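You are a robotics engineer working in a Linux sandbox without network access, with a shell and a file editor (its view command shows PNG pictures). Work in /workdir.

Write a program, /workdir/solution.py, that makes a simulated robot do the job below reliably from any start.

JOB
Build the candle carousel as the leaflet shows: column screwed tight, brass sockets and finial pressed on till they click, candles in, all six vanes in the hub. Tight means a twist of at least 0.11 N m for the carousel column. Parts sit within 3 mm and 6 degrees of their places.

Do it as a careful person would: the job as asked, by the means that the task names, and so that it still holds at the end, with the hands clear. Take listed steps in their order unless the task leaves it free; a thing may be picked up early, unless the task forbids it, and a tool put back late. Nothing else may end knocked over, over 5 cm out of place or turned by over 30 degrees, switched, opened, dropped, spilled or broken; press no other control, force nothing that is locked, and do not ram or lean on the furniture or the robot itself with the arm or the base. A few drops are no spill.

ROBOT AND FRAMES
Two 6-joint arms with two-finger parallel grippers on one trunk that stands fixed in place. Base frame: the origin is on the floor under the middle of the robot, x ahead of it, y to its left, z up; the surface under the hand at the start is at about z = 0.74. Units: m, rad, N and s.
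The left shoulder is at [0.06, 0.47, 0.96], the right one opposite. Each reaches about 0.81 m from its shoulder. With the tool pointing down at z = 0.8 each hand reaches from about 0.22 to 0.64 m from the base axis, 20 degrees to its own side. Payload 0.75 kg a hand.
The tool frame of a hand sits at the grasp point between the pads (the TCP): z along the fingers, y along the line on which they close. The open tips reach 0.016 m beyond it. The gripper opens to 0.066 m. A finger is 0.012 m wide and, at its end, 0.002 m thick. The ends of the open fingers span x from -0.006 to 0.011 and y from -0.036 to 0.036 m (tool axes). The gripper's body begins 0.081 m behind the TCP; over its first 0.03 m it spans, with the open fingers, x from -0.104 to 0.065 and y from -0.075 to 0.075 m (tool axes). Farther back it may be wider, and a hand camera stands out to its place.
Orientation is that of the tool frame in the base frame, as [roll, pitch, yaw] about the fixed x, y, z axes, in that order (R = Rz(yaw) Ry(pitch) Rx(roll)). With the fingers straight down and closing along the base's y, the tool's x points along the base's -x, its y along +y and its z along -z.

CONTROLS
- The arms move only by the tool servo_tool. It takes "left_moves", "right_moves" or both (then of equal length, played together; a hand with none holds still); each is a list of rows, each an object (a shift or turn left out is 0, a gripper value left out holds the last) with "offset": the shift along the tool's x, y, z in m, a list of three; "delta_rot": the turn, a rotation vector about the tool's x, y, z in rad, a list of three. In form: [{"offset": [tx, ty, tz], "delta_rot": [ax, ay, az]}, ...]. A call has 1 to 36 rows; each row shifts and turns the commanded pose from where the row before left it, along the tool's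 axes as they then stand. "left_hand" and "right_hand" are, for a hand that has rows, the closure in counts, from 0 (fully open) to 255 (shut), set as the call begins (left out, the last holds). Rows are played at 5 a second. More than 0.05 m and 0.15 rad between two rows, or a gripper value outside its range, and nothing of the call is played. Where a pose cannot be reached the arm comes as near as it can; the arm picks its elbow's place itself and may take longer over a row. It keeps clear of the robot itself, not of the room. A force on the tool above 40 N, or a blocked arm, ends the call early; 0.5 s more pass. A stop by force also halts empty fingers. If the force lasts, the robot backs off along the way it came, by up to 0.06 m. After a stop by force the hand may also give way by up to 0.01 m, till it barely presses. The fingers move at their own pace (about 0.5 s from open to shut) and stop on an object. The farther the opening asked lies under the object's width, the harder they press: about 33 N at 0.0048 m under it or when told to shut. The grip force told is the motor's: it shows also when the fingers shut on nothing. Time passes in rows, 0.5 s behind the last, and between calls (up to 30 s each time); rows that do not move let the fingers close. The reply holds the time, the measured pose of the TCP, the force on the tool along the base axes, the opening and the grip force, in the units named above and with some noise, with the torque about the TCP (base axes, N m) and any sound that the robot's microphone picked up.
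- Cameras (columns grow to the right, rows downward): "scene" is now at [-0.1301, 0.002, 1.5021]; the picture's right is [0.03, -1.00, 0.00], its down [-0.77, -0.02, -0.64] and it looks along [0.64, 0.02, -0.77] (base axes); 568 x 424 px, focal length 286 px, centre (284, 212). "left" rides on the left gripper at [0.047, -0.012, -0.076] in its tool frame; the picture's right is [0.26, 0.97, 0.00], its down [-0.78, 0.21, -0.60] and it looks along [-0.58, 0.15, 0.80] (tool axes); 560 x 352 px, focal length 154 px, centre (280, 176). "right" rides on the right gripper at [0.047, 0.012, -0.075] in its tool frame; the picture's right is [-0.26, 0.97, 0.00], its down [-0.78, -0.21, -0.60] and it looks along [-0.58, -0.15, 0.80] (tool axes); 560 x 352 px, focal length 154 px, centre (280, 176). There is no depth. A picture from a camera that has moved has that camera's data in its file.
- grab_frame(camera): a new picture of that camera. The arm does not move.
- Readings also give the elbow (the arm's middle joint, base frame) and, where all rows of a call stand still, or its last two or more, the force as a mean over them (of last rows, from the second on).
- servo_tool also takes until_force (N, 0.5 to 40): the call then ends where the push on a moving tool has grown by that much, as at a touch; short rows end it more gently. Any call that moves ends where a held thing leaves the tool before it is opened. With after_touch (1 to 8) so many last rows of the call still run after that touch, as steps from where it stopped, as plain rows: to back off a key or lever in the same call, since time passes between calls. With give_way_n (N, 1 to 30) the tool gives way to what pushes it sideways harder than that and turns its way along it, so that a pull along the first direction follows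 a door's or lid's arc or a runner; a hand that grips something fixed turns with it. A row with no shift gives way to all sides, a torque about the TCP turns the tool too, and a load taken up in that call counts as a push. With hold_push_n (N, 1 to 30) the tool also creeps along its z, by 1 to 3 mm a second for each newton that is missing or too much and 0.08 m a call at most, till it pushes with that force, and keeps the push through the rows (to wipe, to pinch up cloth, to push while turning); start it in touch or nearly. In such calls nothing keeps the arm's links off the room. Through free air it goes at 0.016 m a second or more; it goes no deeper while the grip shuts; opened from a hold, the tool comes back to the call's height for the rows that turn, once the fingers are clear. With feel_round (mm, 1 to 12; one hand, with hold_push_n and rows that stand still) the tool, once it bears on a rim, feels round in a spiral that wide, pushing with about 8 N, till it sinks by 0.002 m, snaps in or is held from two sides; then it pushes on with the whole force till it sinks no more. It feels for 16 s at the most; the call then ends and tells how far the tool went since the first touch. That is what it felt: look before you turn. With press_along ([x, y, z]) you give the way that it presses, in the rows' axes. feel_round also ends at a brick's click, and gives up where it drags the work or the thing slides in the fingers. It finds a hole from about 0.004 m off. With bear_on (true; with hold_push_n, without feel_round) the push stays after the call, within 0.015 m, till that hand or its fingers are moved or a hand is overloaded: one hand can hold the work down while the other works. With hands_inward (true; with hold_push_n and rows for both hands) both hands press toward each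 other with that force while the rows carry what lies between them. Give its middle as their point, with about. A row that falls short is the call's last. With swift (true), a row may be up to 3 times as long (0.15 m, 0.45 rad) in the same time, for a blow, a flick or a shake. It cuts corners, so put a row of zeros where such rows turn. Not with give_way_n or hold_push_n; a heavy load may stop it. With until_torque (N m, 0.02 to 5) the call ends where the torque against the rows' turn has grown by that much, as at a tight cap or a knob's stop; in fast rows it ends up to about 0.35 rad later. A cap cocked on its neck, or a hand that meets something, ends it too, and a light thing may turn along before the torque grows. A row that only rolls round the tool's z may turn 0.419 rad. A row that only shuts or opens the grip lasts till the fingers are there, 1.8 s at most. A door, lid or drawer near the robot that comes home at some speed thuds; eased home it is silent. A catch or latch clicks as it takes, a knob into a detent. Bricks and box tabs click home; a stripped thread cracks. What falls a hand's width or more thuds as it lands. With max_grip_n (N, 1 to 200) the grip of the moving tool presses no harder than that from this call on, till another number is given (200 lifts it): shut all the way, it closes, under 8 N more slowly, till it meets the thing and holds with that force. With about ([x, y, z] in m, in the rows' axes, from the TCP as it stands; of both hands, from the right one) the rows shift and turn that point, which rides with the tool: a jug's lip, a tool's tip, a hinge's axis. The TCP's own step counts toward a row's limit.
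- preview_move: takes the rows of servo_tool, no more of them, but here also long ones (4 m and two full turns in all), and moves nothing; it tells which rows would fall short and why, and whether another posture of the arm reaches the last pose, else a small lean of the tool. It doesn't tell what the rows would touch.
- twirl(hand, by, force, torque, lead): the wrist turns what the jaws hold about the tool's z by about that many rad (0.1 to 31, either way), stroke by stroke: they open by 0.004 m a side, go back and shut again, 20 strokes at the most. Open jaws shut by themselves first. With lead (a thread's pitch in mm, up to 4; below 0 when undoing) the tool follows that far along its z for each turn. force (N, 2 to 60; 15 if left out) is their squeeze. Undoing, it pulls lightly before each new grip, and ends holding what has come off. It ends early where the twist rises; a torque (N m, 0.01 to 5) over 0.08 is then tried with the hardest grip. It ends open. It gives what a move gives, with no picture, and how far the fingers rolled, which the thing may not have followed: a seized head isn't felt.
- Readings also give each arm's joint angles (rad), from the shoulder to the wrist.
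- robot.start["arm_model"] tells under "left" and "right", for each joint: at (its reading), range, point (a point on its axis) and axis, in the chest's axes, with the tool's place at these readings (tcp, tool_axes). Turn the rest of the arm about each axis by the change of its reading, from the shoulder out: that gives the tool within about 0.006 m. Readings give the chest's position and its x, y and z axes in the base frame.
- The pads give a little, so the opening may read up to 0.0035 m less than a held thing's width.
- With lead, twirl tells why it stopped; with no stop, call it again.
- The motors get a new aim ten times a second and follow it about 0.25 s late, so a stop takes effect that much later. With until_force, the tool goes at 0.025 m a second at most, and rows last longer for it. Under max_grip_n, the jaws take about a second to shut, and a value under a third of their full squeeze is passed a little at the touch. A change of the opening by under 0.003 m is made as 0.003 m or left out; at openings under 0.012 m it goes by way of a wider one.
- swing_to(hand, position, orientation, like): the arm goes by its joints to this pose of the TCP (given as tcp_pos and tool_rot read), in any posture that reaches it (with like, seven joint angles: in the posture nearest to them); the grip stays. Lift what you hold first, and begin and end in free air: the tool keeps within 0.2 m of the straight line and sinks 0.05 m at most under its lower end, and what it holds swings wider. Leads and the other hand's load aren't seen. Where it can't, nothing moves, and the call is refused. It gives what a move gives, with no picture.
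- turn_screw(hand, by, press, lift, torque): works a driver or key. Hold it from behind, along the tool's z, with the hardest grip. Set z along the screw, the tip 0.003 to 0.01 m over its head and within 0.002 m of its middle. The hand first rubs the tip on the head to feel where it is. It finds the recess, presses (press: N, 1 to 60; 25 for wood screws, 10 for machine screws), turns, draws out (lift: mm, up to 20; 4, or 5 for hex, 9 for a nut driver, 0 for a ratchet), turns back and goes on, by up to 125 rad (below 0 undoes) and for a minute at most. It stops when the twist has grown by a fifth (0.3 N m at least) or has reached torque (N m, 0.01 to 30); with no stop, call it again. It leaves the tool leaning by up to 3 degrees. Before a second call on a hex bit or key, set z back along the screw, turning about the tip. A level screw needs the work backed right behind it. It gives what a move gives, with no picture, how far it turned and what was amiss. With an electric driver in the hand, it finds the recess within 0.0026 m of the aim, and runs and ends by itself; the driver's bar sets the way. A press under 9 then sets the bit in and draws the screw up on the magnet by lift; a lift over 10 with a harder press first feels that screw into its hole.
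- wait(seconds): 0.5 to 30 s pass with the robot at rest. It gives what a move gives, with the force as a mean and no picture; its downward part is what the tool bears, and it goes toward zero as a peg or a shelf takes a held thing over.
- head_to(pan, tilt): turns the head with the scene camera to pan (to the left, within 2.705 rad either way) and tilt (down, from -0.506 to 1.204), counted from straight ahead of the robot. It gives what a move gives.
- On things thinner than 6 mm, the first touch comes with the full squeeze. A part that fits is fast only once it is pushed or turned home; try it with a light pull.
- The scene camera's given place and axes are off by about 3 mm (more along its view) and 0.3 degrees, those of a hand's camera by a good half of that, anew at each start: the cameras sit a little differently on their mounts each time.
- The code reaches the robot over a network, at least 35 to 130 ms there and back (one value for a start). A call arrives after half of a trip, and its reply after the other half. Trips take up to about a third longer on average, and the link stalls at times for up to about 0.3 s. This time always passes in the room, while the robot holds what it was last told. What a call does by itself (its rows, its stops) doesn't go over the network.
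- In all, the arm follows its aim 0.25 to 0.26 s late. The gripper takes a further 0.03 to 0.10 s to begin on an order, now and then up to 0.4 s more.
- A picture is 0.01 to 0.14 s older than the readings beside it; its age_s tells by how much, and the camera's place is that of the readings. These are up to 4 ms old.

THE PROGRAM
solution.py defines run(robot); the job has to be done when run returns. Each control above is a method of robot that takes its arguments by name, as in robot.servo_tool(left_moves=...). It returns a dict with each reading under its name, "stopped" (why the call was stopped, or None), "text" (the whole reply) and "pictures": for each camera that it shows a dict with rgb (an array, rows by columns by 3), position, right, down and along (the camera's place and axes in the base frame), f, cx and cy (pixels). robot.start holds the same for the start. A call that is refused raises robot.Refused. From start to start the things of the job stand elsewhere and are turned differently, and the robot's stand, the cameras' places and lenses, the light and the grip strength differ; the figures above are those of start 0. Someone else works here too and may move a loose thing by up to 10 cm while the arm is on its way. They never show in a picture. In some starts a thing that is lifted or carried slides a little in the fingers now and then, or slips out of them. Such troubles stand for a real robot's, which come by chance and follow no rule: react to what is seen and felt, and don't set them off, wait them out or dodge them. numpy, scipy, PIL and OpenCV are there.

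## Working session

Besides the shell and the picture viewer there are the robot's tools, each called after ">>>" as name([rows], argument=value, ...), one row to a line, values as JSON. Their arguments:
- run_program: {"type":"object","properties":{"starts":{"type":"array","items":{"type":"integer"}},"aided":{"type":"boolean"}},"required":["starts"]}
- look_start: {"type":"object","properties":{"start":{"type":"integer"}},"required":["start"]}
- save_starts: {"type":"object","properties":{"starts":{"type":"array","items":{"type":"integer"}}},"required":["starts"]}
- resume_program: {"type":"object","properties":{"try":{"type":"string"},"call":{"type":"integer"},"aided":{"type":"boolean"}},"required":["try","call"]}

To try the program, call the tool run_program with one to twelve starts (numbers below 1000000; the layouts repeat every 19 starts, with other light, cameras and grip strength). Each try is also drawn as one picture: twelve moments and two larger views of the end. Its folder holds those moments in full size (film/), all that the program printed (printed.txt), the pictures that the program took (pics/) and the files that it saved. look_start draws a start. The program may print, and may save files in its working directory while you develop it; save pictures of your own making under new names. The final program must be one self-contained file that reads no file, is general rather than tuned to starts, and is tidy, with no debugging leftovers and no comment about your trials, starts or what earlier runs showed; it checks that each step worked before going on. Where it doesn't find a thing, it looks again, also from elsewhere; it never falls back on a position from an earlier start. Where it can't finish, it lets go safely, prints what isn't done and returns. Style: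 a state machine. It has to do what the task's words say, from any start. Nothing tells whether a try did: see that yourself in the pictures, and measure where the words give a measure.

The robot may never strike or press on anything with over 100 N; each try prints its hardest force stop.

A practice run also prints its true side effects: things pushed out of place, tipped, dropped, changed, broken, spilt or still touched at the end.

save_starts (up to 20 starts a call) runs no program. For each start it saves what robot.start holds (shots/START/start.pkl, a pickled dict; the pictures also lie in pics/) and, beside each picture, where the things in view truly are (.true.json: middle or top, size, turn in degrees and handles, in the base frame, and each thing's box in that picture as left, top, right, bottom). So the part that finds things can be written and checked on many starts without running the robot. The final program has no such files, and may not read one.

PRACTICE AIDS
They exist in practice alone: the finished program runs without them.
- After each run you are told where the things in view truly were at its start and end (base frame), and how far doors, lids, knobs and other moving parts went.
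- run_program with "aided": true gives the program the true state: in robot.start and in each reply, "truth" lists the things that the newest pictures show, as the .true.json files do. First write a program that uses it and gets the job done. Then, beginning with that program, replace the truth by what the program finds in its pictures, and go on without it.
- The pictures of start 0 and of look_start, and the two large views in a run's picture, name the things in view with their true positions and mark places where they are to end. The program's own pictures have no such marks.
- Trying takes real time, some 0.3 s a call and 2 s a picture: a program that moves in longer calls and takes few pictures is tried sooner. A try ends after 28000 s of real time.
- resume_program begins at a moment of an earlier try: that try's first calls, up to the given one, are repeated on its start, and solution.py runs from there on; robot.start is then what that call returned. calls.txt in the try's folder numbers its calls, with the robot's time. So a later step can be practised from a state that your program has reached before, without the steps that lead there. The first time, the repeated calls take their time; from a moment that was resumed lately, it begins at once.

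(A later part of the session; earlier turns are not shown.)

```bash
cd /workdir/dev; cat m8_find.py
```

```text
# ----------------------------------------------------------- finding things

class Palette:
    """Tells materials apart by tone: log brightness, redness and blueness against the mat's."""

    TONES = {'green': ((-0.1, -0.03, -0.01), (0.17, 0.04, 0.03)), 'wood': ((-0.25, 0.36, -0.05), (0.38, 0.075, 0.08)),
             'dark': ((-1.1, 0.32, 0.28), (0.33, 0.075, 0.06)), 'red': ((-1.42, 1.33, 1.16), (0.35, 0.33, 0.26)),
             'brass': ((-0.44, 0.34, -0.6), (0.6, 0.13, 0.27)), 'cream': ((0.56, 0.03, 0.1), (0.15, 0.055, 0.055)),
             'table': ((0.0, 0.23, 0.02), (0.23, 0.06, 0.05)), 'other': ((-1.0, 0.0, 0.2), (1.8, 0.5, 0.5))}
    NAMES = list(TONES)[:6]
    SHEAR = np.array([[1, 0, 0], [0.11, 1, 0], [0, 0.7, 1]], np.float32)

    def __init__(self):
        self.cast = {camera: np.array([0.09, -0.38]) for camera in HANDS + ('scene',)}
        self.ground = shift(0.47, 0.05, TABLE_HEIGHT)

    @staticmethod
    def tones(view):
        rgb = cv2.GaussianBlur(view.rgb.astype(np.float32), (0, 0), 0.6)
        r, g, b = (np.log(rgb + 10) - 0.3 * np.log(280 - rgb)).transpose(2, 0, 1)
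        return np.dstack([g, r - g, b - g])

    def ground_tones(self, view, tones, half):
        pixel, depth = view.project(apply(self.ground, box(*np.linspace(-half, half, 40).T, (0,))))
        return sample(tones, pixel[view.sees(pixel, depth)])

    def balance(self, views, mat):
        self.ground = mat.T
        for camera in self.cast:
            tones = np.vstack([self.ground_tones(v, self.tones(v), 0.9 * MAT_HALF) for v in views if v.camera == camera])
            self.cast[camera] = np.median(tones[:, 1:], 0)
        for view in views:
            view.cache.pop('materials', None)

    def materials(self, view):
        """Each pixel's likelihood (0 to 255) of showing each material."""
        if 'materials' not in view.cache:
            tones = self.tones(view)
            ground = self.ground_tones(view, tones, MAT_HALF + 0.04)
            level = np.percentile(ground[:, 0] if len(ground) > 40 else tones[np.isinf(view.near), 0], 60)
            tones = (tones - np.r_[level, self.cast[view.camera]].astype(np.float32)) @ self.SHEAR.T
            odds = np.dstack([(1 + np.square((tones - mean) / spread) @ np.ones(3, np.float32) / 6) ** -4.5 / spread.prod()
                              for mean, spread in np.array(list(self.TONES.values()), np.float32)])
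            view.cache['materials'] = (255 * odds[..., :6] / odds.sum(-1, keepdims=True)).astype(np.uint8)
        return view.cache['materials']

    def agreement(self, views, points, known=()):
        """How well the views agree that each point is of each material (0 to 1), leaving known things aside."""
        points = points.astype(np.float32)
        total, weight = np.zeros((len(points), 6), np.float32), np.full((len(points), 6), 0.03, np.float32)
        for view in views:
            local = (points - view.eye.astype(np.float32)) @ view.T[:3, :3].astype(np.float32)
            pixel = local[:, :2] * (np.float32(view.f) / np.maximum(local[:, 2:], 1e-3)) + view.centre.astype(np.float32)
            seen = np.flatnonzero(view.sees(pixel, local[:, 2]))
            free = np.ones((6,) + view.near.shape, np.uint8)
            for thing in known:
                for piece, name in zip(thing.shape.pieces, thing.shape.materials):
                    corners, depth = view.project(apply(thing.T, piece))
                    if name and depth.min() > 0.01:
                        outline, layer = cv2.convexHull(np.rint(corners).astype(np.int32)), free[self.NAMES.index(name)]
                        cv2.polylines(cv2.fillConvexPoly(layer, outline, 0), [outline], True, 0, 3)
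            u, v = np.rint(pixel[seen]).astype(int).T
            worth = (view.f / 700) ** 2 / np.maximum(np.square(local[seen]).sum(1, keepdims=True), 0.03)
            total[seen] += sample(self.materials(view), pixel[seen]) * free[:, v, u].T * worth
            weight[seen] += (155 + 100 * free[:, v, u].T) * worth
        return np.square(total / weight)


class Volume:
    """For each cell of a box, how well the views agree that it holds each material."""

    def __init__(self, palette, views, low, high, step, known=()):
        self.low, self.step = np.asarray(low, float), step
        size = np.rint((np.asarray(high) - self.low) / step).astype(int) + 1
        self.cells = (np.indices(size).reshape(3, -1).T * step + self.low).astype(np.float32)
        self.table = palette.agreement(views, self.cells, known).reshape(*size, 6)

    def erase(self, shape, T, margin):
        near = np.flatnonzero(np.all(abs(self.cells - apply(T, shape.middle)) < shape.radius + margin, 1))
        self.table.reshape(-1, 6)[near[shape.depth_outside(apply(inv(T), self.cells[near])) < margin]] = 0

    def match(self, shape, poses):
        """How much more of the shape's materials there is just inside it than just outside."""
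        points, names, weights = shape.probes
        index = np.rint((apply(poses, points) - self.low) / self.step).astype(int)
        cells = np.ravel_multi_index(np.moveaxis(index, -1, 0), self.table.shape[:3], mode='clip')
        return self.table.reshape(-1, 6)[cells, [Palette.NAMES.index(name) for name in names]] @ weights


def best_views(views, points, count):
    """The views that show some points in most detail."""
    worth = [np.mean(view.sees(*view.project(points)) * (view.f / norm(points - view.eye)) ** 2) for view in views]
    return [views[k] for k in np.argsort(worth)[::-1][:count] if worth[k] > 0]


class Silhouettes:
    """Cut-outs of the views around one place, to compare with a shape's silhouettes."""

    def __init__(self, palette, views, shape, centre, others, reach):
        self.shape, self.size = shape, int(np.clip(2 * reach / 0.0009, 60, 130))
        self.names = sorted(set(filter(None, shape.materials)))
        size, layers, lenses, tiles = self.size, [Palette.NAMES.index(name) for name in self.names], [], []
        for view in views:
            T, f = pose(view.eye, arc(EZ, unit(centre - view.eye))), size / 2 * norm(centre - view.eye) / reach
            lenses.append(np.array([[f, 0, size / 2, 0], [0, f, size / 2, 0], [0, 0, 1, 0]]) @ inv(T))
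            rays = np.dstack([*(np.indices((size, size))[::-1] - size / 2) / f, np.ones((size, size))])
            pixel, depth = view.project(apply(T, rays * norm(centre - view.eye)))
            colour = [sample(smoothed(view, 0.6), pixel + step) for step in ((-.8, 0), (.8, 0), (0, -.8), (0, .8))]
            edges = edge_strength(*colour[:2]) ** 2 + edge_strength(*colour[2:]) ** 2
            tiles.append((*sample(palette.materials(view), pixel).transpose(2, 0, 1)[layers] / 255,
                          edges / (edges + 0.25 ** 2), view.sees(pixel, depth)))
        *shown, edges, seen = np.swapaxes(tiles, 0, 1)
        self.lenses, self.canvas = np.array(lenses), np.zeros(np.shape(shown), np.uint8)
        for other, T in others:
            self.draw([(self.names.index(name), self.pixels(piece, T[None])[0])
                       for piece, name in zip(other.pieces, other.materials) if name in self.names])
        weight = seen * (self.canvas == 0)
        shown = shown - np.sum(shown * weight, (2, 3), keepdims=True) / (weight.sum((2, 3), keepdims=True) + 1)
        self.image = np.stack([shown * weight, edges * weight, weight], -1).astype(np.float32).reshape(-1, size, 3)

    def pixels(self, corners, poses):
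        p = np.c_[corners, np.ones(len(corners))] @ np.swapaxes(self.lenses @ poses[:, None], -1, -2)
        return np.clip(8 * p[..., :2] / np.maximum(p[..., 2:], 0.01), -9999, 9999).astype(np.int32, order='C')

    def draw(self, pieces):
        for layer, outlines in pieces:
            for tile, corners in zip(self.canvas[layer], outlines):
                cv2.fillConvexPoly(tile, cv2.convexHull(corners), 1, cv2.LINE_8, 3)

    def match(self, poses):
        """How well the pictures show the shape's materials over its silhouettes and edges around them (0 to 1)."""
        pieces = [(self.names.index(name), self.pixels(piece[::1 + len(piece) // 48], poses))
                  for piece, name in zip(self.shape.pieces, self.shape.materials) if name]
        scores, whole = [], np.sum(self.image[..., 0] ** 2) + 1e-6
        for k in range(len(poses)):
            self.canvas[:] = 0
            self.draw([(layer, outlines[k]) for layer, outlines in pieces])
            mask = self.canvas.reshape(-1, self.size)
            shown, _, weight, _ = cv2.mean(self.image, mask)
            _, edges, rim, _ = cv2.mean(self.image, mask - cv2.erode(mask, None))
            scores.append(0.6 * shown * np.sqrt(cv2.countNonZero(mask) / (weight + 1e-6) / whole) + 0.4 * edges / (rim + 0.05))
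        return np.array(scores)


def climb(poses, judge, centre, spread, rng, counts, trials):
    """Improve many poses by trial, going on with fewer and fewer of the best. `judge` mends and scores them."""
    poses, scores = judge(poses)
    for k, count in enumerate(counts):
        keep = np.argsort(-scores)[:count]
        poses, scores = poses[keep], scores[keep]
        for _ in range(max(1, trials // len(keep))):
            change = rng.normal(size=(len(keep), 6)) * (rng.random((len(keep), 6)) < 0.5) * spread * 0.35 ** (k / len(counts))
            middle = apply(poses, centre)
            tried, tried_scores = judge(pose(middle + change[:, :3], change[:, 3:]) @ shift(-middle) @ poses)
            better = tried_scores > scores
            poses[better], scores[better] = tried[better], tried_scores[better]
    return poses[np.argsort(-scores)]


def distinct(shape, poses, angle):
    """The first of each group of poses that are turned alike."""
    keys = poses[:, :3, 2]
    if shape.order:
        spin = shape.order * np.arctan2(poses[:, 1, 0], poses[:, 0, 0])
        keys = np.c_[keys, np.cos(spin) / shape.order, np.sin(spin) / shape.order]
    kept = []
    while len(poses):
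        kept.append(poses[0])
        apart = norm(keys - keys[0]) > angle
        poses, keys = poses[apart], keys[apart]
    return np.array(kept)


def find_level(palette, views, shape, guess, reach, spin, rng):
    """A fit for a big level thing, within a reach (x, y) and a turn of a guess."""
    corners, margin = apply(guess, shape.corners), np.r_[np.add(reach, 0.05), 0]
    volume = Volume(palette, views, corners.min(0) - margin, corners.max(0) + margin, 0.007 + 0.015 * shape.radius)
    fits = []
    for x, y, yaw in rng.uniform(-1, 1, (4, 3, 1500)) * np.r_[reach, spin][:, None]:
        T = climb(guess @ shift(x, y, 0) @ turn(2, yaw), lambda poses: (poses, volume.match(shape, poses)),
                  np.zeros(3), np.array([0.03, 0.03, 0, 0, 0, min(spin, 0.06)]), rng, [100, 30, 10], 500)[0]
        fits.append(refine(shape, T, views, reach=(10, 8, 6, 4, 3, 2, 1.5), spread=(0.02, 0.02, 1e-4, 1e-4, 1e-4, 0.1)))
        fits[-1].worth = fits[-1].score + volume.match(shape, T[None])[0]
    return max(fits, key=lambda fit: fit.worth)


def turn_to_pins(palette, views, T):
    """The foot's pose, turned about its axis to where the brass of its pins shows."""
    brass = palette.agreement(views, apply(T, ring(62, 22, 180) / 1000))[:, Palette.NAMES.index('brass')]
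    brass = ndimage.gaussian_filter1d(np.sqrt(brass).reshape(4, -1).sum(0), 1.0, mode='wrap')
    return T @ turn(2, brass.argmax() * np.pi / 90 - np.pi / 4)


def find_held(shape, held, lens, down):
    """A fit for a part between the fingers (tool's frame), which may have slid, most likely downward, or pivoted there."""
    def fit_from(T):
        return refine(shape, T, [lens], reach=(4, 3, 2, 1.5, 1.2), spread=(0.001, 0.0001, 0.001, 0.003, 0.02, 0.003))

    def worth(fit):
        slide = apply(fit.T @ inv(held), pads) - pads
        return fit.score - 10 * abs(slide @ down) - 35 * norm(np.cross(slide, down)) - 0.2 * norm(rotvec(fit.T @ inv(held)))

    pads, down = Gripper.TIP - 0.004 * EZ, unit(down * [1, 0, 1])
    pivots = shift(pads) @ turn(1, np.radians(np.outer((-1, 1), (3, 6, 10, 14, 18, 24, 30)).ravel())) @ shift(-pads)
    slides = shift(box((-0.006, -0.003, 0, 0.002, 0.004, 0.006, 0.009), (-0.003, 0, 0.003), (0,)) @ [down, np.cross(down, EY), EY])
    best, margin = fit_from(held), 0.04 if shape.radius > 0.03 else 0.14
    for _ in range(3):
        other = max(map(fit_from, np.vstack([pivots, slides]) @ best.T), key=worth)
        if worth(other) < worth(best) + margin:
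            break
        best, margin = other, 0.02
    return best


class Search:
    """Looks for parts that lie about within a box."""

    def __init__(self, palette, views, mat, known, low, high, rng):
        self.palette, self.views, self.mat, self.rng = palette, views, mat, rng
        self.volume, self.known = Volume(palette, views, low, high, 0.003, known), []
        self.foot = next(thing.middle[:2] for thing in known if thing.kind == 'foot')
        for thing in known:
            self.explain(thing.shape, thing.T)

    def explain(self, shape, T):
        self.volume.erase(shape, T, 0.005)
        self.known.append((shape, T))

    def grounded(self, shape, poses, float_up_to):
        points = apply(poses, shape.skin[::len(shape.skin) // 150 + 1])
        gap = np.min(heights(self.mat.T, points) - FOOT_HEIGHT * (norm(points[..., :2] - self.foot) < FOOT_RADIUS), 1)
        lift = np.clip(gap, 0, float_up_to)
        return shift(0, 0, lift - gap) @ poses

    def guesses(self, shape, cells, counts):
        """Poses in which the shape might rest with its main material at the cells, the likeliest first."""
        def judge(poses):
            poses = self.grounded(shape, poses, 0)
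            return poses, self.volume.match(shape, poses)

        rng, hull = self.rng, ConvexHull(shape.corners)
        a, b, c = np.moveaxis(shape.corners[hull.simplices], 1, 0)
        area = norm(np.cross(b - a, c - a))
        down = hull.equations[rng.choice(len(area), len(cells), p=area / area.sum()), :3]
        down[::8] = -EZ
        poses = turn(2, rng.uniform(0, 2 * np.pi, len(cells))) @ laid(down)
        points, names, weights = shape.probes
        inner = rng.choice(points[(weights > 0) & (names == shape.materials[0])], len(cells))
        poses = shift(cells - np.einsum('nij,nj->ni', poses[:, :3, :3], inner)) @ poses
        spread = np.array([0.007, 0.007, 0, 0, 0, 0.007 / shape.radius + 0.07])
        return climb(poses, judge, shape.middle, spread, rng, counts, 3000)

    def leads(self, shape):
        """Cells of one place after another where the part may be, the likeliest first."""
        cells, untried = self.volume.cells, np.ones(len(self.volume.cells))
        while True:
            mass = self.volume.table[..., Palette.NAMES.index(shape.materials[0])].astype(float)
            mass = np.maximum(mass - ndimage.uniform_filter(mass, (25, 25, 1)), 0).ravel() ** 2 + 1e-12
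            if np.max(mass * untried) < 0.002:
                return
            best = self.guesses(shape, cells[self.rng.choice(len(mass), 6000, p=mass * untried / (mass @ untried))], [2000, 1000, 300])[0]
            near = np.flatnonzero(norm(cells[:, :2] - apply(best, shape.middle)[:2]) < shape.radius + 0.02)
            near = near[shape.depth_outside(apply(inv(best), cells[near])) < 0.012]
            untried[near] = 1e-6
            yield cells[self.rng.choice(near, 1500, p=mass[near] / mass[near].sum())]

    def find(self, kinds, seeds=()):
        """Fits for as many of these kinds of part (all of one material) as can be seen."""
        wanted, found, doubtful = list(kinds), [], []

        def accept(fit, least):
            surface = apply(fit.T, SHAPES[fit.kind].skin)
            apart = all(np.mean(shape.depth_outside(apply(inv(T), surface)) < 0.001) < 0.35 for shape, T in self.known)
            if fit.kind in wanted and fit.worth > least and apart:
                wanted.remove(fit.kind)
                found.append(fit)
                self.explain(SHAPES[fit.kind], fit.T)

        for kind, T in seeds:
            if self.volume.match(SHAPES[kind], T[None])[0] > 0.08:
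                accept(self.fit(kind, T[None], ()), 1.1)
        for cells in itertools.islice(self.leads(SHAPES[kinds[0]]), len(wanted) + 8 if wanted else 0):
            fits = [self.fit(kind, self.guesses(SHAPES[kind], cells, [1000, 700, 500, 500])) for kind in sorted(set(kinds))]
            doubtful.append(max(fits, key=lambda fit: fit.worth))
            accept(doubtful[-1], 1.15)
            if not wanted:
                break
        for fit in sorted(doubtful, key=lambda fit: -fit.worth):
            accept(fit, 0.92)
        return found

    def fit(self, kind, poses, counts=(30, 20, 12, 8, 6)):
        """The pose near some rough ones that the pictures bear out best."""
        def likely(poses):
            return silhouettes.match(poses) - 3 * (apply(poses, shape.middle)[:, 2] - centre[2]) - 0.03 * (poses[:, 2, 2] < -0.7)

        def judge(poses):
            poses = self.grounded(shape, poses, 0.016)
            return poses, likely(poses)

        shape, widths = SHAPES[kind], (3, 2.5, 2, 1.5, 1.2)
        centre, reach = apply(poses[0], shape.middle), 1.25 * shape.radius + 0.01
        poses = distinct(shape, poses[norm(apply(poses, shape.middle) - centre) < shape.radius], 0.15)[:100]
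        views = best_views(self.views, apply(poses[0], shape.probes[0]), 9)
        near = [(other, T) for other, T in self.known if other.depth_outside(apply(inv(T), centre)) < reach + 0.03]
        silhouettes = Silhouettes(self.palette, views, shape, centre, near, reach)
        spread = np.repeat([0.003, 0.08 + 0.003 / shape.radius], 3)
        upright = shift(centre - shape.middle) @ turn(2, np.arange(6) * 0.17)
        upright = climb(upright, judge, shape.middle, spread * [1, 1, 1, 0, 0, 1], self.rng, (6, 3, 2), 24)[0]
        poses = distinct(shape, climb(poses, judge, shape.middle, spread, self.rng, counts, 130), 0.06)[:4]
        fits = [refine(shape, T, views, near, reach=widths) for T in poses]
        for T in [max(fits, key=lambda fit: fit.score).T, upright]:
            down = shape.rests[np.argmin(shape.rests @ T[2, :3])]
            T = self.grounded(shape, turned(T, arc(T[:3, :3] @ down, -EZ), apply(T, shape.middle))[None], 0.016)[0]
            fits.append(refine(shape, T, views, near, reach=widths, spread=(0.01, 0.01, 0.01, 0.01, 0.01, 0.2)))
        for fit, cover in zip(fits, likely(np.array([fit.T for fit in fits]))):
            fit.kind, fit.worth = kind, fit.score + cover
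        return max(fits, key=lambda fit: fit.worth + 0.02 * (fit in fits[len(poses):]))
```

```bash
cd /workdir/dev; cat m9_plan.py ma_bench.py
```

```text
# ---------------------------------------------------------------- planning

class Handling:
    """How one kind of part is held, lifted and set down. Lengths are given in mm, angles in degrees.

    holds: (pose between the pads in the part's frame, width, cost for mounting)
    rests: (direction that points down, cost) for setting it down between two grips
    """

    def __init__(self, holds, depth, steepest, rise, rests=(), squeeze=200, room=14, pace=1.0):
        self.holds, self.depth, self.steepest, self.rests = holds, depth / 1000, steepest, rests
        self.rise, self.squeeze, self.room, self.pace = rise / 1000, squeeze, room / 1000, pace


def at(x, z, roll=0, yaw=0):
    return turn(2, np.radians(yaw)) @ shift(x / 1000, 0, z / 1000) @ turn(0, np.radians(roll))


def tipped(degrees):
    return np.array([np.sin(np.radians(degrees)), 0, -np.cos(np.radians(degrees))])


HANDLING = {
    'foot': Handling([(at(0, 25, yaw=yaw), 8, 0) for yaw in range(0, 90, 15)], 4, 50, 24, pace=0.25),
    'column': Handling([(at(0, 45), 22, 0), (at(0, 70), 22, 0.4), (at(0, 124), 18, 1.5)], 7, 90, 30,
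                       [(tipped(91.2), 0.5), (-EZ, 1.5)]),
    'socket': Handling([(at(0, 20), 19.7, 0), (at(0, 2.5), 18, np.inf)], 4, 10, 25,
                       [(-EZ, 0), (tipped(57.2), 0.5), (tipped(109.4), 0.5)]),
    'candle': Handling([(at(0, 34), 13, 0), (at(0, 50), 13, 0.3)], 5, 60, 30, [(-EZ, 0.5), (tipped(90), 1)], squeeze=15),
    'hub': Handling([(at(0, 12, yaw=90), 47.7, 0)], 4, 40, 55, [(-EZ, 0), (EX, 2)], room=18),
    'vane': Handling([(at(14, 5.5), 9.8, 0), (at(25, 5.5), 9.8, 0.7), (at(25, 5.75, roll=90), 11.5, 4), (at(0, -8, yaw=90), 8, np.inf)],
                     4, 45, 45, [((0.17, 0.47, -0.87), 0), ((0.12, 0.74, -0.66), 1), ((-0.11, 0.99, -0.07), 2), ((-0.13, 0.96, 0.26), 3)]),
    'finial': Handling([(at(0, 9.5), 15.2, 0)], 4, 10, 40, [(-EZ, 0), (tipped(90), 1)]),
}


class Grips:
    """The tool poses for holding one kind of part, by class and by spin about the part's axis.
    The class stays the same while the part is held; the spin is free, as the part looks the same."""

    def __init__(self, gripper, kind):
        shape, handling = SHAPES[kind], HANDLING[kind]
        pitches = range(0, 181, 15) if shape.order != 1 else range(-170, 181, 10)
        pads, rows = shift(handling.depth * EZ - Gripper.TIP), []
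        for (hold, width, cost), pitch, side in itertools.product(handling.holds, pitches, (0, 1)):
            G = hold @ hand_pose(np.zeros(3), 0, np.radians(pitch), np.pi * side) @ pads
            local = apply(inv(G), shape.skin)
            local[:, 1] = abs(local[:, 1])
            if gripper.body(local).min() > 0.005 and gripper.finger_gap(local, width / 1000 + 0.003).min() > 0:
                steepness, in_sight = abs(pitch) / handling.steepest, apply(inv(G), -0.03 * EZ)[0] < 0.05
                rows.append((G, width / 1000, cost + 0.1 * side + steepness ** 2 if steepness <= 1 and in_sight else np.inf))
        poses, self.widths, self.mounting = map(np.array, zip(*rows))
        spins = shape.order or 24
        self.poses = turn(2, 2 * np.pi * np.arange(spins) / spins) @ poses[:, None]
        self.openings = np.minimum(self.widths + handling.room, Gripper.WIDEST)
        self.outlines = np.array([np.vstack([finger[:4] for finger in gripper.fingers(opening)] + [gripper.bulk])
                                  for opening in self.openings])


def turned_like(poses, T):
    return T is not None and np.sum(poses[..., :3, :3] * T[:3, :3], (-1, -2)) > 2.95


class Leg:
    """One carry: a hand takes a part with a grip and brings it to a pose, which may be its goal.
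    With a rough grip the part may turn as the fingers close, so it is carried the way it lay."""

    def __init__(self, hand, grip, width, opening, cost, target=None, final=False):
        self.hand, self.grip, self.width, self.opening, self.cost = hand, grip, width, opening, cost
        self.target, self.final, self.rough = target, final, target is None


class Planner:
    """Finds the cheapest chain of carries that brings a part to a goal, setting it down twice at most."""

    BACK, EXTRA_LEG = 0.04, 2.5

    def __init__(self, rig, gripper, rng):
        self.chains, self.gripper, self.rng = [rig.chain[hand] for hand in HANDS], gripper, rng
        self.grips = {kind: Grips(gripper, kind) for kind in HANDLING}

    def stops(self, kind, tools):
        """The poses that must be in reach with these: themselves, backed off, and lifted."""
        return np.array([tools, tools @ shift(0, 0, -self.BACK), shift(0, 0, HANDLING[kind].rise) @ tools])

    def reach_costs(self, kind, poses, mat):
        """How awkward each grip is for each hand, with the part at each pose."""
        grips = self.grips[kind]
        costs = np.full((len(poses), 2) + grips.poses.shape[:2], np.inf, np.float32)
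        p, c, s = np.nonzero(np.einsum('pi,csi->pcs', poses[:, 2, :3], grips.poses[..., :3, 2]) < 0.1)
        tools = poses[p] @ grips.poses[c, s]
        margins = np.where(grips.outlines[0, :, 2] > 0, -0.0005, 0.005)
        clear = np.concatenate([np.all(heights(mat, apply(tools[k:k + 9000], grips.outlines[c[k:k + 9000]])) > margins, 1)
                                for k in range(0, len(tools) + 1, 9000)])
        p, c, s, tools = p[clear], c[clear], s[clear], tools[clear]
        slant = 0.6 * (np.arccos(-tools[:, 2, 2].clip(-1, 1)) / 0.8) ** 2 + 2 * tools[:, 2, 1] ** 2
        for k, chain in enumerate(self.chains):
            costs[p, k, c, s] = strain(chain, chain.inverse(self.stops(kind, tools))).mean(0) + slant
        return costs

    def crowding(self, kind, space, chain, tool, width, opening):
        """The cost of the little room that the hand has on its way to and from a grip."""
        gap = np.inf
        for size, tools in ((opening, tool @ shift(0, 0, np.linspace(0, -self.BACK, 4))),
                            (width, shift(0, 0, np.array([0, 0.5, 1]) * HANDLING[kind].rise) @ tool)):
            for gap in itertools.accumulate(space.gaps(chain, chain.inverse(tools), size), min, initial=gap):
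                if gap < 0.0009:
                    return np.inf
        return 0.002 / gap - 0.07

    def resting_places(self, kind, space, rests=None, most=700):
        """Poses on the mat with room around them, and their costs."""
        shape, n = SHAPES[kind], 12 * most
        downs, costs = map(np.array, zip(*(rests or HANDLING[kind].rests)))
        choice = self.rng.integers(len(downs), size=n)
        poses = turn(2, self.rng.uniform(-np.pi, np.pi, n)) @ laid(unit(downs))[choice]
        spots = self.rng.uniform(-1, 1, (n, 2)) * MAT_HALF - apply(poses, shape.middle)[:, :2]
        poses = shift(*spots.T, -(poses[:, 2, :3] @ shape.corners.T).min(1)) @ poses
        outline = apply(poses, shape.skin[::len(shape.skin) // 25])[..., :2]
        gaps = cKDTree(apply(inv(space.mat), space.points)[:, :2]).query(outline, distance_upper_bound=0.08)[0].min(1)
        keep = np.flatnonzero((gaps > 0.018) & np.all(abs(outline) < MAT_HALF, (1, 2)))[:most]
        return space.mat @ poses[keep], costs[choice[keep]] + 0.02 / gaps[keep]

    def plan(self, thing, goal, here, there=None, favour=None):
        """The first carry toward a goal, or None. Given the room as it is going to be (`there`),
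        the part is only set aside, to where it can be taken from then."""
        kind, T = thing.kind, thing.T
        if not thing.shape.order:
            T = T @ turn(2, np.arctan2(T[2, 1], T[2, 0]))
        poses, extra = np.array([T, goal]), np.zeros(0)
        costs = self.reach_costs(kind, poses, here.mat)
        costs[0] -= turned_like(T @ self.grips[kind].poses, favour)
        checked = set()
        steps, cost = (None, np.inf) if there else self.cheapest(kind, poses, costs, extra, checked, here, here)
        if cost > self.EXTRA_LEG + 1.5 and HANDLING[kind].rests and np.isfinite(costs[0]).any():
            places, extra = self.resting_places(kind, there or here)
            poses, costs = np.vstack([poses, places]), np.vstack([costs, self.reach_costs(kind, places, here.mat)])
            steps, cost = self.cheapest(kind, poses, costs, extra + self.EXTRA_LEG, checked, here, there or here)
        if steps is None:
            return None
        grips, ((_, k, c, s), (p, _, _, spin)) = self.grips[kind], steps[:2]
        self.steps = steps, poses, costs  #dev
        grip = inv(thing.T) @ T @ grips.poses[c, s]
        return Leg(HANDS[k], grip, grips.widths[c], grips.openings[c], cost, poses[p] @ grips.poses[c, spin] @ inv(grip), p == 1)

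    def cheapest(self, kind, poses, costs, extra, checked, here, there):
        """Steps (pose, hand, class, spin) from pose 0 to pose 1. Room is checked only for steps that look best."""
        grips, best, found = self.grips[kind], costs.min(-1), (None, np.inf)
        for attempt in range(3000):
            holding, lying = [best[1] + grips.mounting], [np.full(len(extra), np.inf)]
            for _ in range(2):
                lying.append((best[2:] + holding[-1]).min((1, 2)) + extra)
                via = (best[2:] + lying[-1][:, None, None]).min(0, initial=np.inf)
                holding.append(np.minimum(holding[0], via))
            if there is not here:
                holding[2] = via
            cost = np.min(best[0] + holding[2])
            if cost + 0.01 * attempt >= found[1]:
                break
            steps, p = [], 0
            for level in (2, 1, 0):
                k, c = np.unravel_index(np.argmin(best[p] + holding[level]), best[p].shape)
                direct = grips.mounting[c] if level < 2 or there is here else np.inf
                after = int(np.argmin(best[:, k, c] + np.r_[np.inf, direct, lying[level]]))
                steps += [(n, k, c, costs[n, k, c].argmin()) for n in (p, after)]
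                p = after
                if p == 1:
                    break
            for p, k, c, s in sorted(set(steps) - checked):
                if np.isfinite(cost):
                    checked.add((p, k, c, s))
                    more = self.crowding(kind, there if p else here, self.chains[k], poses[p] @ grips.poses[c, s],
                                         grips.widths[c], grips.openings[c])
                    costs[p, k, c, s] += more
                    cost, best[p, k, c] = cost + more, costs[p, k, c].min()
            if cost < found[1]:
                found = steps, cost
        return found

    def rough_plan(self, thing, space, favour=None):
        """A carry for a part that lies where no proper grip reaches it, or None."""
        rng, n, best = self.rng, 12000, None
        holds, widths, _ = map(np.array, zip(*HANDLING[thing.kind].holds))
        surface = apply(thing.T, thing.shape.skin)
        for hand, chain in zip(HANDS, self.chains):
            choice, depths = rng.integers(len(holds), size=n), rng.uniform(0.001, 0.005, n)
            azimuths = np.arctan2(*(thing.middle - chain.shoulder)[1::-1]) + rng.normal(0, 0.8, n)
            tools = hand_pose((thing.T @ holds[choice])[:, :3, 3], azimuths, rng.uniform(0, 1, n), rng.uniform(-np.pi, np.pi, n))
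            tools = tools @ shift(np.c_[rng.normal(0, 0.0015, (n, 2)), depths] - Gripper.TIP)
            openings = np.minimum(widths[choice] / 1000 + rng.uniform(0.006, 0.022, n), Gripper.WIDEST)
            skews = tools[:, :3, 1] @ thing.T[:3, 0 if thing.shape.order == 1 else 2]
            costs = strain(chain, chain.inverse(self.stops(thing.kind, tools))).mean(0) + 8 * skews ** 2 + 0.005 / depths
            costs -= 2 * turned_like(tools, favour)
            for side in (-0.5, 0.5):
                costs[heights(space.mat, apply(tools @ shift(0, side * openings, 0), Gripper.TIP)) < 0] = np.inf
            for k in np.argsort(costs)[:2500]:
                if costs[k] < (best.cost if best else np.inf):
                    local = apply(shift(0, 0, np.arange(3) * 0.005) @ inv(tools[k]), surface)
                    gap, width = self.gripper.finger_gap(local, openings[k]).min(), widths[choice[k]] / 1000
                    if gap > 0.0015:
                        cost = costs[k] + 0.003 / gap + self.crowding(thing.kind, space, chain, tools[k], width, openings[k])
                        if cost < (best.cost if best else np.inf):
                            best = Leg(hand, inv(thing.T) @ tools[k], width, openings[k], cost)
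        return best

    def target(self, kind, arm, leg, space, targets, costs=0.0):
        """The best of some poses for the part as the hand now holds it, or None."""
        tools = targets @ (inv(arm.load[1]) if arm.load else leg.grip)
        costs = costs + strain(arm.chain, arm.chain.inverse(self.stops(kind, tools))).mean(0) + 2 * tools[:, 2, 2] + 2
        best, least = None, np.inf
        for k in np.argsort(costs)[:60]:
            if costs[k] < least:
                cost = costs[k] + self.crowding(kind, space, arm.chain, shift(0, 0, 0.002) @ tools[k], leg.width, leg.opening)
                best, least = (targets[k], cost) if cost < least else (best, least)
        return best

    def spot(self, thing, arm, leg, space):
        """A pose on the open mat, in easy reach, for a held part turned the way it lay; or None."""
        places, costs = self.resting_places(thing.kind, space, [(-thing.T[2, :3], 0)])
        far = np.maximum(norm((places[:, :3, 3] - arm.chain.shoulder)[:, :2]) - 0.46, 0)
        return self.target(thing.kind, arm, leg, space, places, 2 * costs + 15 * far)

# ------------------------------------------------------ the things in view

FAMILIES = (('hub',), ('candle',), ('vane',), ('column',), ('socket', 'finial'))
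UPRIGHT = (0.004, 0.004, 0.001, 0.003, 0.003, 0.1)


class Bench:
    """What is known of the things on the table, and the looking that keeps it so."""

    def __init__(self, body, rng):
        self.body, self.rng, self.palette = body, rng, Palette()
        self.mat, self.fixtures, self.loose = None, [], []
        self.parts = carousel(np.eye(4))
        self.foot, self.built, self.begun = self.parts[0], self.parts[:1], set()

    def things(self, without=None):
        return [thing for thing in self.fixtures + self.built + self.loose if thing is not without]

    def space(self, without=None):
        return Space(self.body.gripper, self.mat, self.things(without))

    def around(self, thing):
        """The shapes and poses of the other things near one."""
        return [(other.shape, other.T) for other in self.things(thing)
                if other.shape.depth_outside(apply(inv(other.T), thing.middle)) < thing.shape.radius + 0.1]

    def free_slots(self):
        return [part for part in self.parts if part not in self.built]

    def missing(self):
        """The kinds of the parts whose whereabouts are not known."""
        kinds = collections.Counter(part.kind for part in self.parts)
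        kinds.subtract(thing.kind for thing in self.built + self.loose)
        return list(kinds.elements())

    def look_over(self, space, centre, half, count):
        """Pictures by both hands of a stretch of the table, given in the mat's frame."""
        low, high = np.maximum(centre - half, (-0.21, -0.48)), np.minimum(centre + half, (0.26, 0.58))
        spots = box(*(np.arange(a, b + 0.001, 0.03) for a, b in zip(low, high)), (0,))
        views = []
        for arm in sorted(self.body.arms.values(), key=lambda arm: arm is not self.body.busy):
            own = spots[spots[:, 1] * arm.chain.side < 0.12]
            if len(own) > 0.3 * len(spots):
                postures = lookouts(arm, space, apply(self.mat.T, own), count, self.rng, self.mat.T[2, 3] + 0.12)
                views += self.body.look_from(arm, postures, space)
        return views

    def survey(self):
        """Find the mat, calibrate the arms on pictures of it, and find what stands and lies there."""
        body, level = self.body, TABLE_HEIGHT + MAT_THICKNESS
        scene = View('scene', body.robot.grab_frame(camera='scene')['pictures']['scene'])
        fit = find_level(self.palette, [scene], SHAPES['mat'], shift(0.48, 0, level), (0.2, 0.35), 0.2, self.rng)
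        mat = self.mat = Thing('mat', fit.T)
        pixels = np.stack(np.meshgrid(*map(np.arange, scene.near.shape[::-1])), -1)
        scene.near[apply(inv(mat.T), scene.on_level(pixels, TABLE_HEIGHT))[..., 0] < -0.23] = 0
        racks = Thing('racks', np.eye(4), mat)
        self.fixtures = [racks, Thing('other kit', np.eye(4), mat), Thing('trunk', np.eye(4))]
        likely = [Thing('leaflet', shift(0.16, y, -MAT_THICKNESS), mat) for y in (-0.15, 0.15)] \
            + [Thing('candle', T, mat) for T in RACK_PLACES['candle']]
        views = self.look_over(Space(body.gripper, mat, self.fixtures + likely), np.zeros(2), 1.0, 14)
        body.rig.calibrate([scene] + views)
        mat.place = levelled(refine(mat.shape, mat.T, views, reach=(12, 9, 7, 5, 4, 3, 2), spread=(0.02, 0.05)).T, level)
        self.palette.balance([scene] + views, mat)
        self.find_foot(views)
        polish(body.rig, [scene] + views, [[mat, racks], [self.foot]])
        for arm in body.arms.values():
            arm.goal = arm.q
        guess = mat.T @ shift(0.23, 0, -MAT_THICKNESS)
        fit = find_level(self.palette, [scene] + views, SHAPES['leaflet'], guess, (0.1, 0.35), 0.3, self.rng)
        self.fixtures.append(Thing('leaflet', fit.T))
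        self.search(views, np.zeros(2), 1.0)

    def find_foot(self, views):
        fit = find_level(self.palette, views, self.foot.shape, self.mat.T, (0.2, 0.35), 0, self.rng)
        T = turn_to_pins(self.palette, views, fit.T)
        self.foot.place = levelled(alike(T, self.foot.T, 4), self.mat.T[2, 3])

    def searcher(self, views, centre, half, without=None):
        low, high = np.maximum(centre - half, (-0.24, -0.6)), np.minimum(centre + half, (0.29, 0.58))
        corners = apply(self.mat.T, box(*zip(low, high), (-0.009, 0.051)))
        return Search(self.palette, views, self.mat, self.things(without), corners.min(0), corners.max(0), self.rng)

    def search(self, views, centre, half):
        """Look for the missing parts within a stretch of the table."""
        search = self.searcher(views, centre, half)
        for family in FAMILIES:
            kinds = [kind for kind in self.missing() if kind in family]
            if kinds:
                seeds = [(kinds[0], self.mat.T @ T) for T in RACK_PLACES.get(kinds[0], ())]
                fits = search.find(kinds, seeds)
                self.loose += [Thing(fit.kind, fit.T) for fit in fits]
                log('found', [(fit.kind, round(fit.worth, 2)) for fit in fits], 'of', len(kinds))  #dev

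    def seek(self, place, half, count):
        """Take new pictures around a place, and look in them for the missing parts."""
        centre = apply(inv(self.mat.T), place)[:2]
        views = self.look_over(self.space(), centre, half, count)
        self.refit_mat(views)
        self.search(views, centre, half + 0.05)

    def refit_mat(self, views):
        fit = refine(self.mat.shape, self.mat.T, views, (), [(SHAPES['racks'], np.eye(4))],
                     reach=(16, 12, 9, 6, 4, 3, 2, 1.5), spread=(0.02, 0.02, 1e-4, 1e-4, 1e-4, 0.05))
        log('mat', round(fit.score, 2), round(fit.seen), change(self.mat.T, fit.T, self.foot.shape))  #dev
        if fit.score > 0.35:
            self.mat.place = levelled(fit.T, self.mat.T[2, 3])

    def refit(self, thing, views):
        """Bring a loose part's pose up to date from close pictures; false if they do not show it there."""
        if thing is self.foot:
            return self.refit_built(thing, views)
        search = self.searcher(views, apply(inv(self.mat.T), thing.middle)[:2], thing.shape.radius + 0.035, thing)
        fits = [search.fit(thing.kind, thing.T[None], ())]
        if fits[0].worth < 1.3 or thing.shape.radius < 0.03:
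            fits += [search.fit(thing.kind, search.guesses(thing.shape, cells, [1000, 700, 500, 500]))
                     for cells in itertools.islice(search.leads(thing.shape), 1)]
        fit = max(fits, key=lambda fit: fit.worth + 0.02 * (fit is fits[0]))
        log('refit', thing.kind, [round(f.worth, 2) for f in fits], change(thing.T, fit.T, thing.shape))  #dev
        note('refit', views, [(thing.shape, fit.T)])  #dev
        if fit.worth > 0.9:
            thing.place = alike(fit.T, thing.T, thing.shape.order)
        return fit.worth > 0.9

    def fit_built(self, part, views, guesses=None):
        """The best fit for a part of the carousel from some guesses; by default, from where it should be."""
        others = self.around(part)
        return max((refine(part.shape, T, views, others, reach=(5, 4, 3, 2, 1.5, 1.2), spread=UPRIGHT)
                    for T in ([part.T] if guesses is None else guesses)), key=lambda fit: fit.score * min(fit.seen, 60))

    def shows(self, slot, views):
        """Whether pictures show a part in a slot. Where they leave doubt, what was thought before holds."""
        fit = self.fit_built(slot, views)
        log('audit', slot.kind, slot in self.built, round(fit.score, 2), round(fit.seen), change(slot.T, fit.T, slot.shape), truth(slot))  #dev
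        if slot in self.built:
            return fit.score > 0.27 or fit.seen < 30
        return fit.score > 0.42 and fit.seen > 30 and norm(fit.T[:3, 3] - slot.T[:3, 3]) < 0.004

    def refit_built(self, part, views):
        """Bring the carousel's pose up to date from close pictures of one of its parts.
        False if they do not show the part, or if it may have turned from one slot to the next."""
        self.foot.place = levelled(self.foot.T, self.mat.T[2, 3])
        guesses = part.T @ turn(2, {'hub': np.linspace(-0.45, 0.45, 7), 'foot': [0, -0.1, 0.1]}.get(part.kind, [0]))
        fit = self.fit_built(part, views, guesses)
        if fit.score < 0.5:
            fit = self.fit_built(part, views, [fit.T, *np.vstack(shift(ring(0.006, 0, 6))[:, None] @ guesses)])
        log('built', part.kind, round(fit.score, 2), round(fit.seen), change(part.T, fit.T, part.shape), truth(Thing(part.kind, fit.T)))  #dev
        note('built', views, [(part.shape, fit.T)])  #dev
        if fit.score < 0.35 or fit.seen < 15:
            return False
        spin = inv(part.T) @ alike(part.T, fit.T, 0) if part.shape.order else np.eye(4)
        self.foot.place = shift(fit.T[:3, 3] - part.T[:3, 3]) @ self.foot.T
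        part.place = part.place @ spin
        return norm(rotvec(spin)) < 0.3 or not any(other.host is part for other in self.built)

    def follow_spin(self, hub, view):
        """Bring the hub's turn up to date from one close picture."""
        fit = self.fit_built(hub, [view], hub.T @ turn(2, [0, -0.1, 0.1]))
        log('spin', round(fit.score, 2), round(fit.seen), change(hub.T, fit.T, hub.shape), truth(Thing('hub', fit.T)))  #dev
        if fit.score > 0.4 and fit.seen > 20:
            hub.place = hub.place @ inv(hub.T) @ alike(hub.T, fit.T, 0)

    def align(self, slot, views):
        """Turn the foot or the hub so that slots like this one line up with a part that is seen on it."""
        host = slot.host
        axis = [(part.shape, part.T) for part in self.built if part.kind in ('column', 'hub')]
        fit = max((refine(slot.shape, T, views, axis, reach=(6, 4, 2.5, 1.5), spread=UPRIGHT)
                   for T in host.T @ turn(2, np.arange(48) * np.pi / 24) @ slot.place), key=lambda fit: fit.score * min(fit.seen, 60))
        seen, due = (np.arctan2(*apply(inv(host.T) @ T, slot.shape.middle)[1::-1]) for T in (fit.T, slot.T))
        log('align', slot.kind, round(fit.score, 2), round(fit.seen), deg(wrap(seen - due, 2 * np.pi / host.shape.order)))  #dev
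        if fit.score > 0.38:
            host.place = host.place @ turn(2, wrap(seen - due, 2 * np.pi / host.shape.order))

    def refind_carousel(self):
        """Look for the carousel anew, with the turn of its foot and its hub, and see what is on it."""
        space, centre = self.space(), self.foot.middle
        arm = self.body.busy or min(self.body.arms.values(), key=lambda arm: norm(arm.chain.shoulder - centre))
        targets = np.vstack([centre + ring(0.1, 0, 8)] + [part.middle for part in self.built])
        self.audit(self.body.look_from(arm, lookouts(arm, space, targets, 6, self.rng, centre[2] + 0.1, 0.028), space))

    def audit(self, views):
        self.refit_mat(views)
        self.find_foot(views)
        self.begun |= {part.kind for part in self.built + self.free_slots()[:1]}
        slots = [slot for slot in self.parts[1:] if slot.kind in self.begun]
        for slot in {slot.kind: slot for slot in slots}.values():
            if slot.kind == 'hub':
                self.refit_built(slot, views)
            elif slot.kind in ('socket', 'vane'):
                self.align(slot, views)
        there = [self.foot]
        for slot in reversed(slots):
            if slot in there or self.shows(slot, views):
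                there += [slot, slot.host]
        self.built = [part for part in self.parts if part in there]
        note('audit', views, [(part.shape, part.T) for part in self.built])  #dev
```

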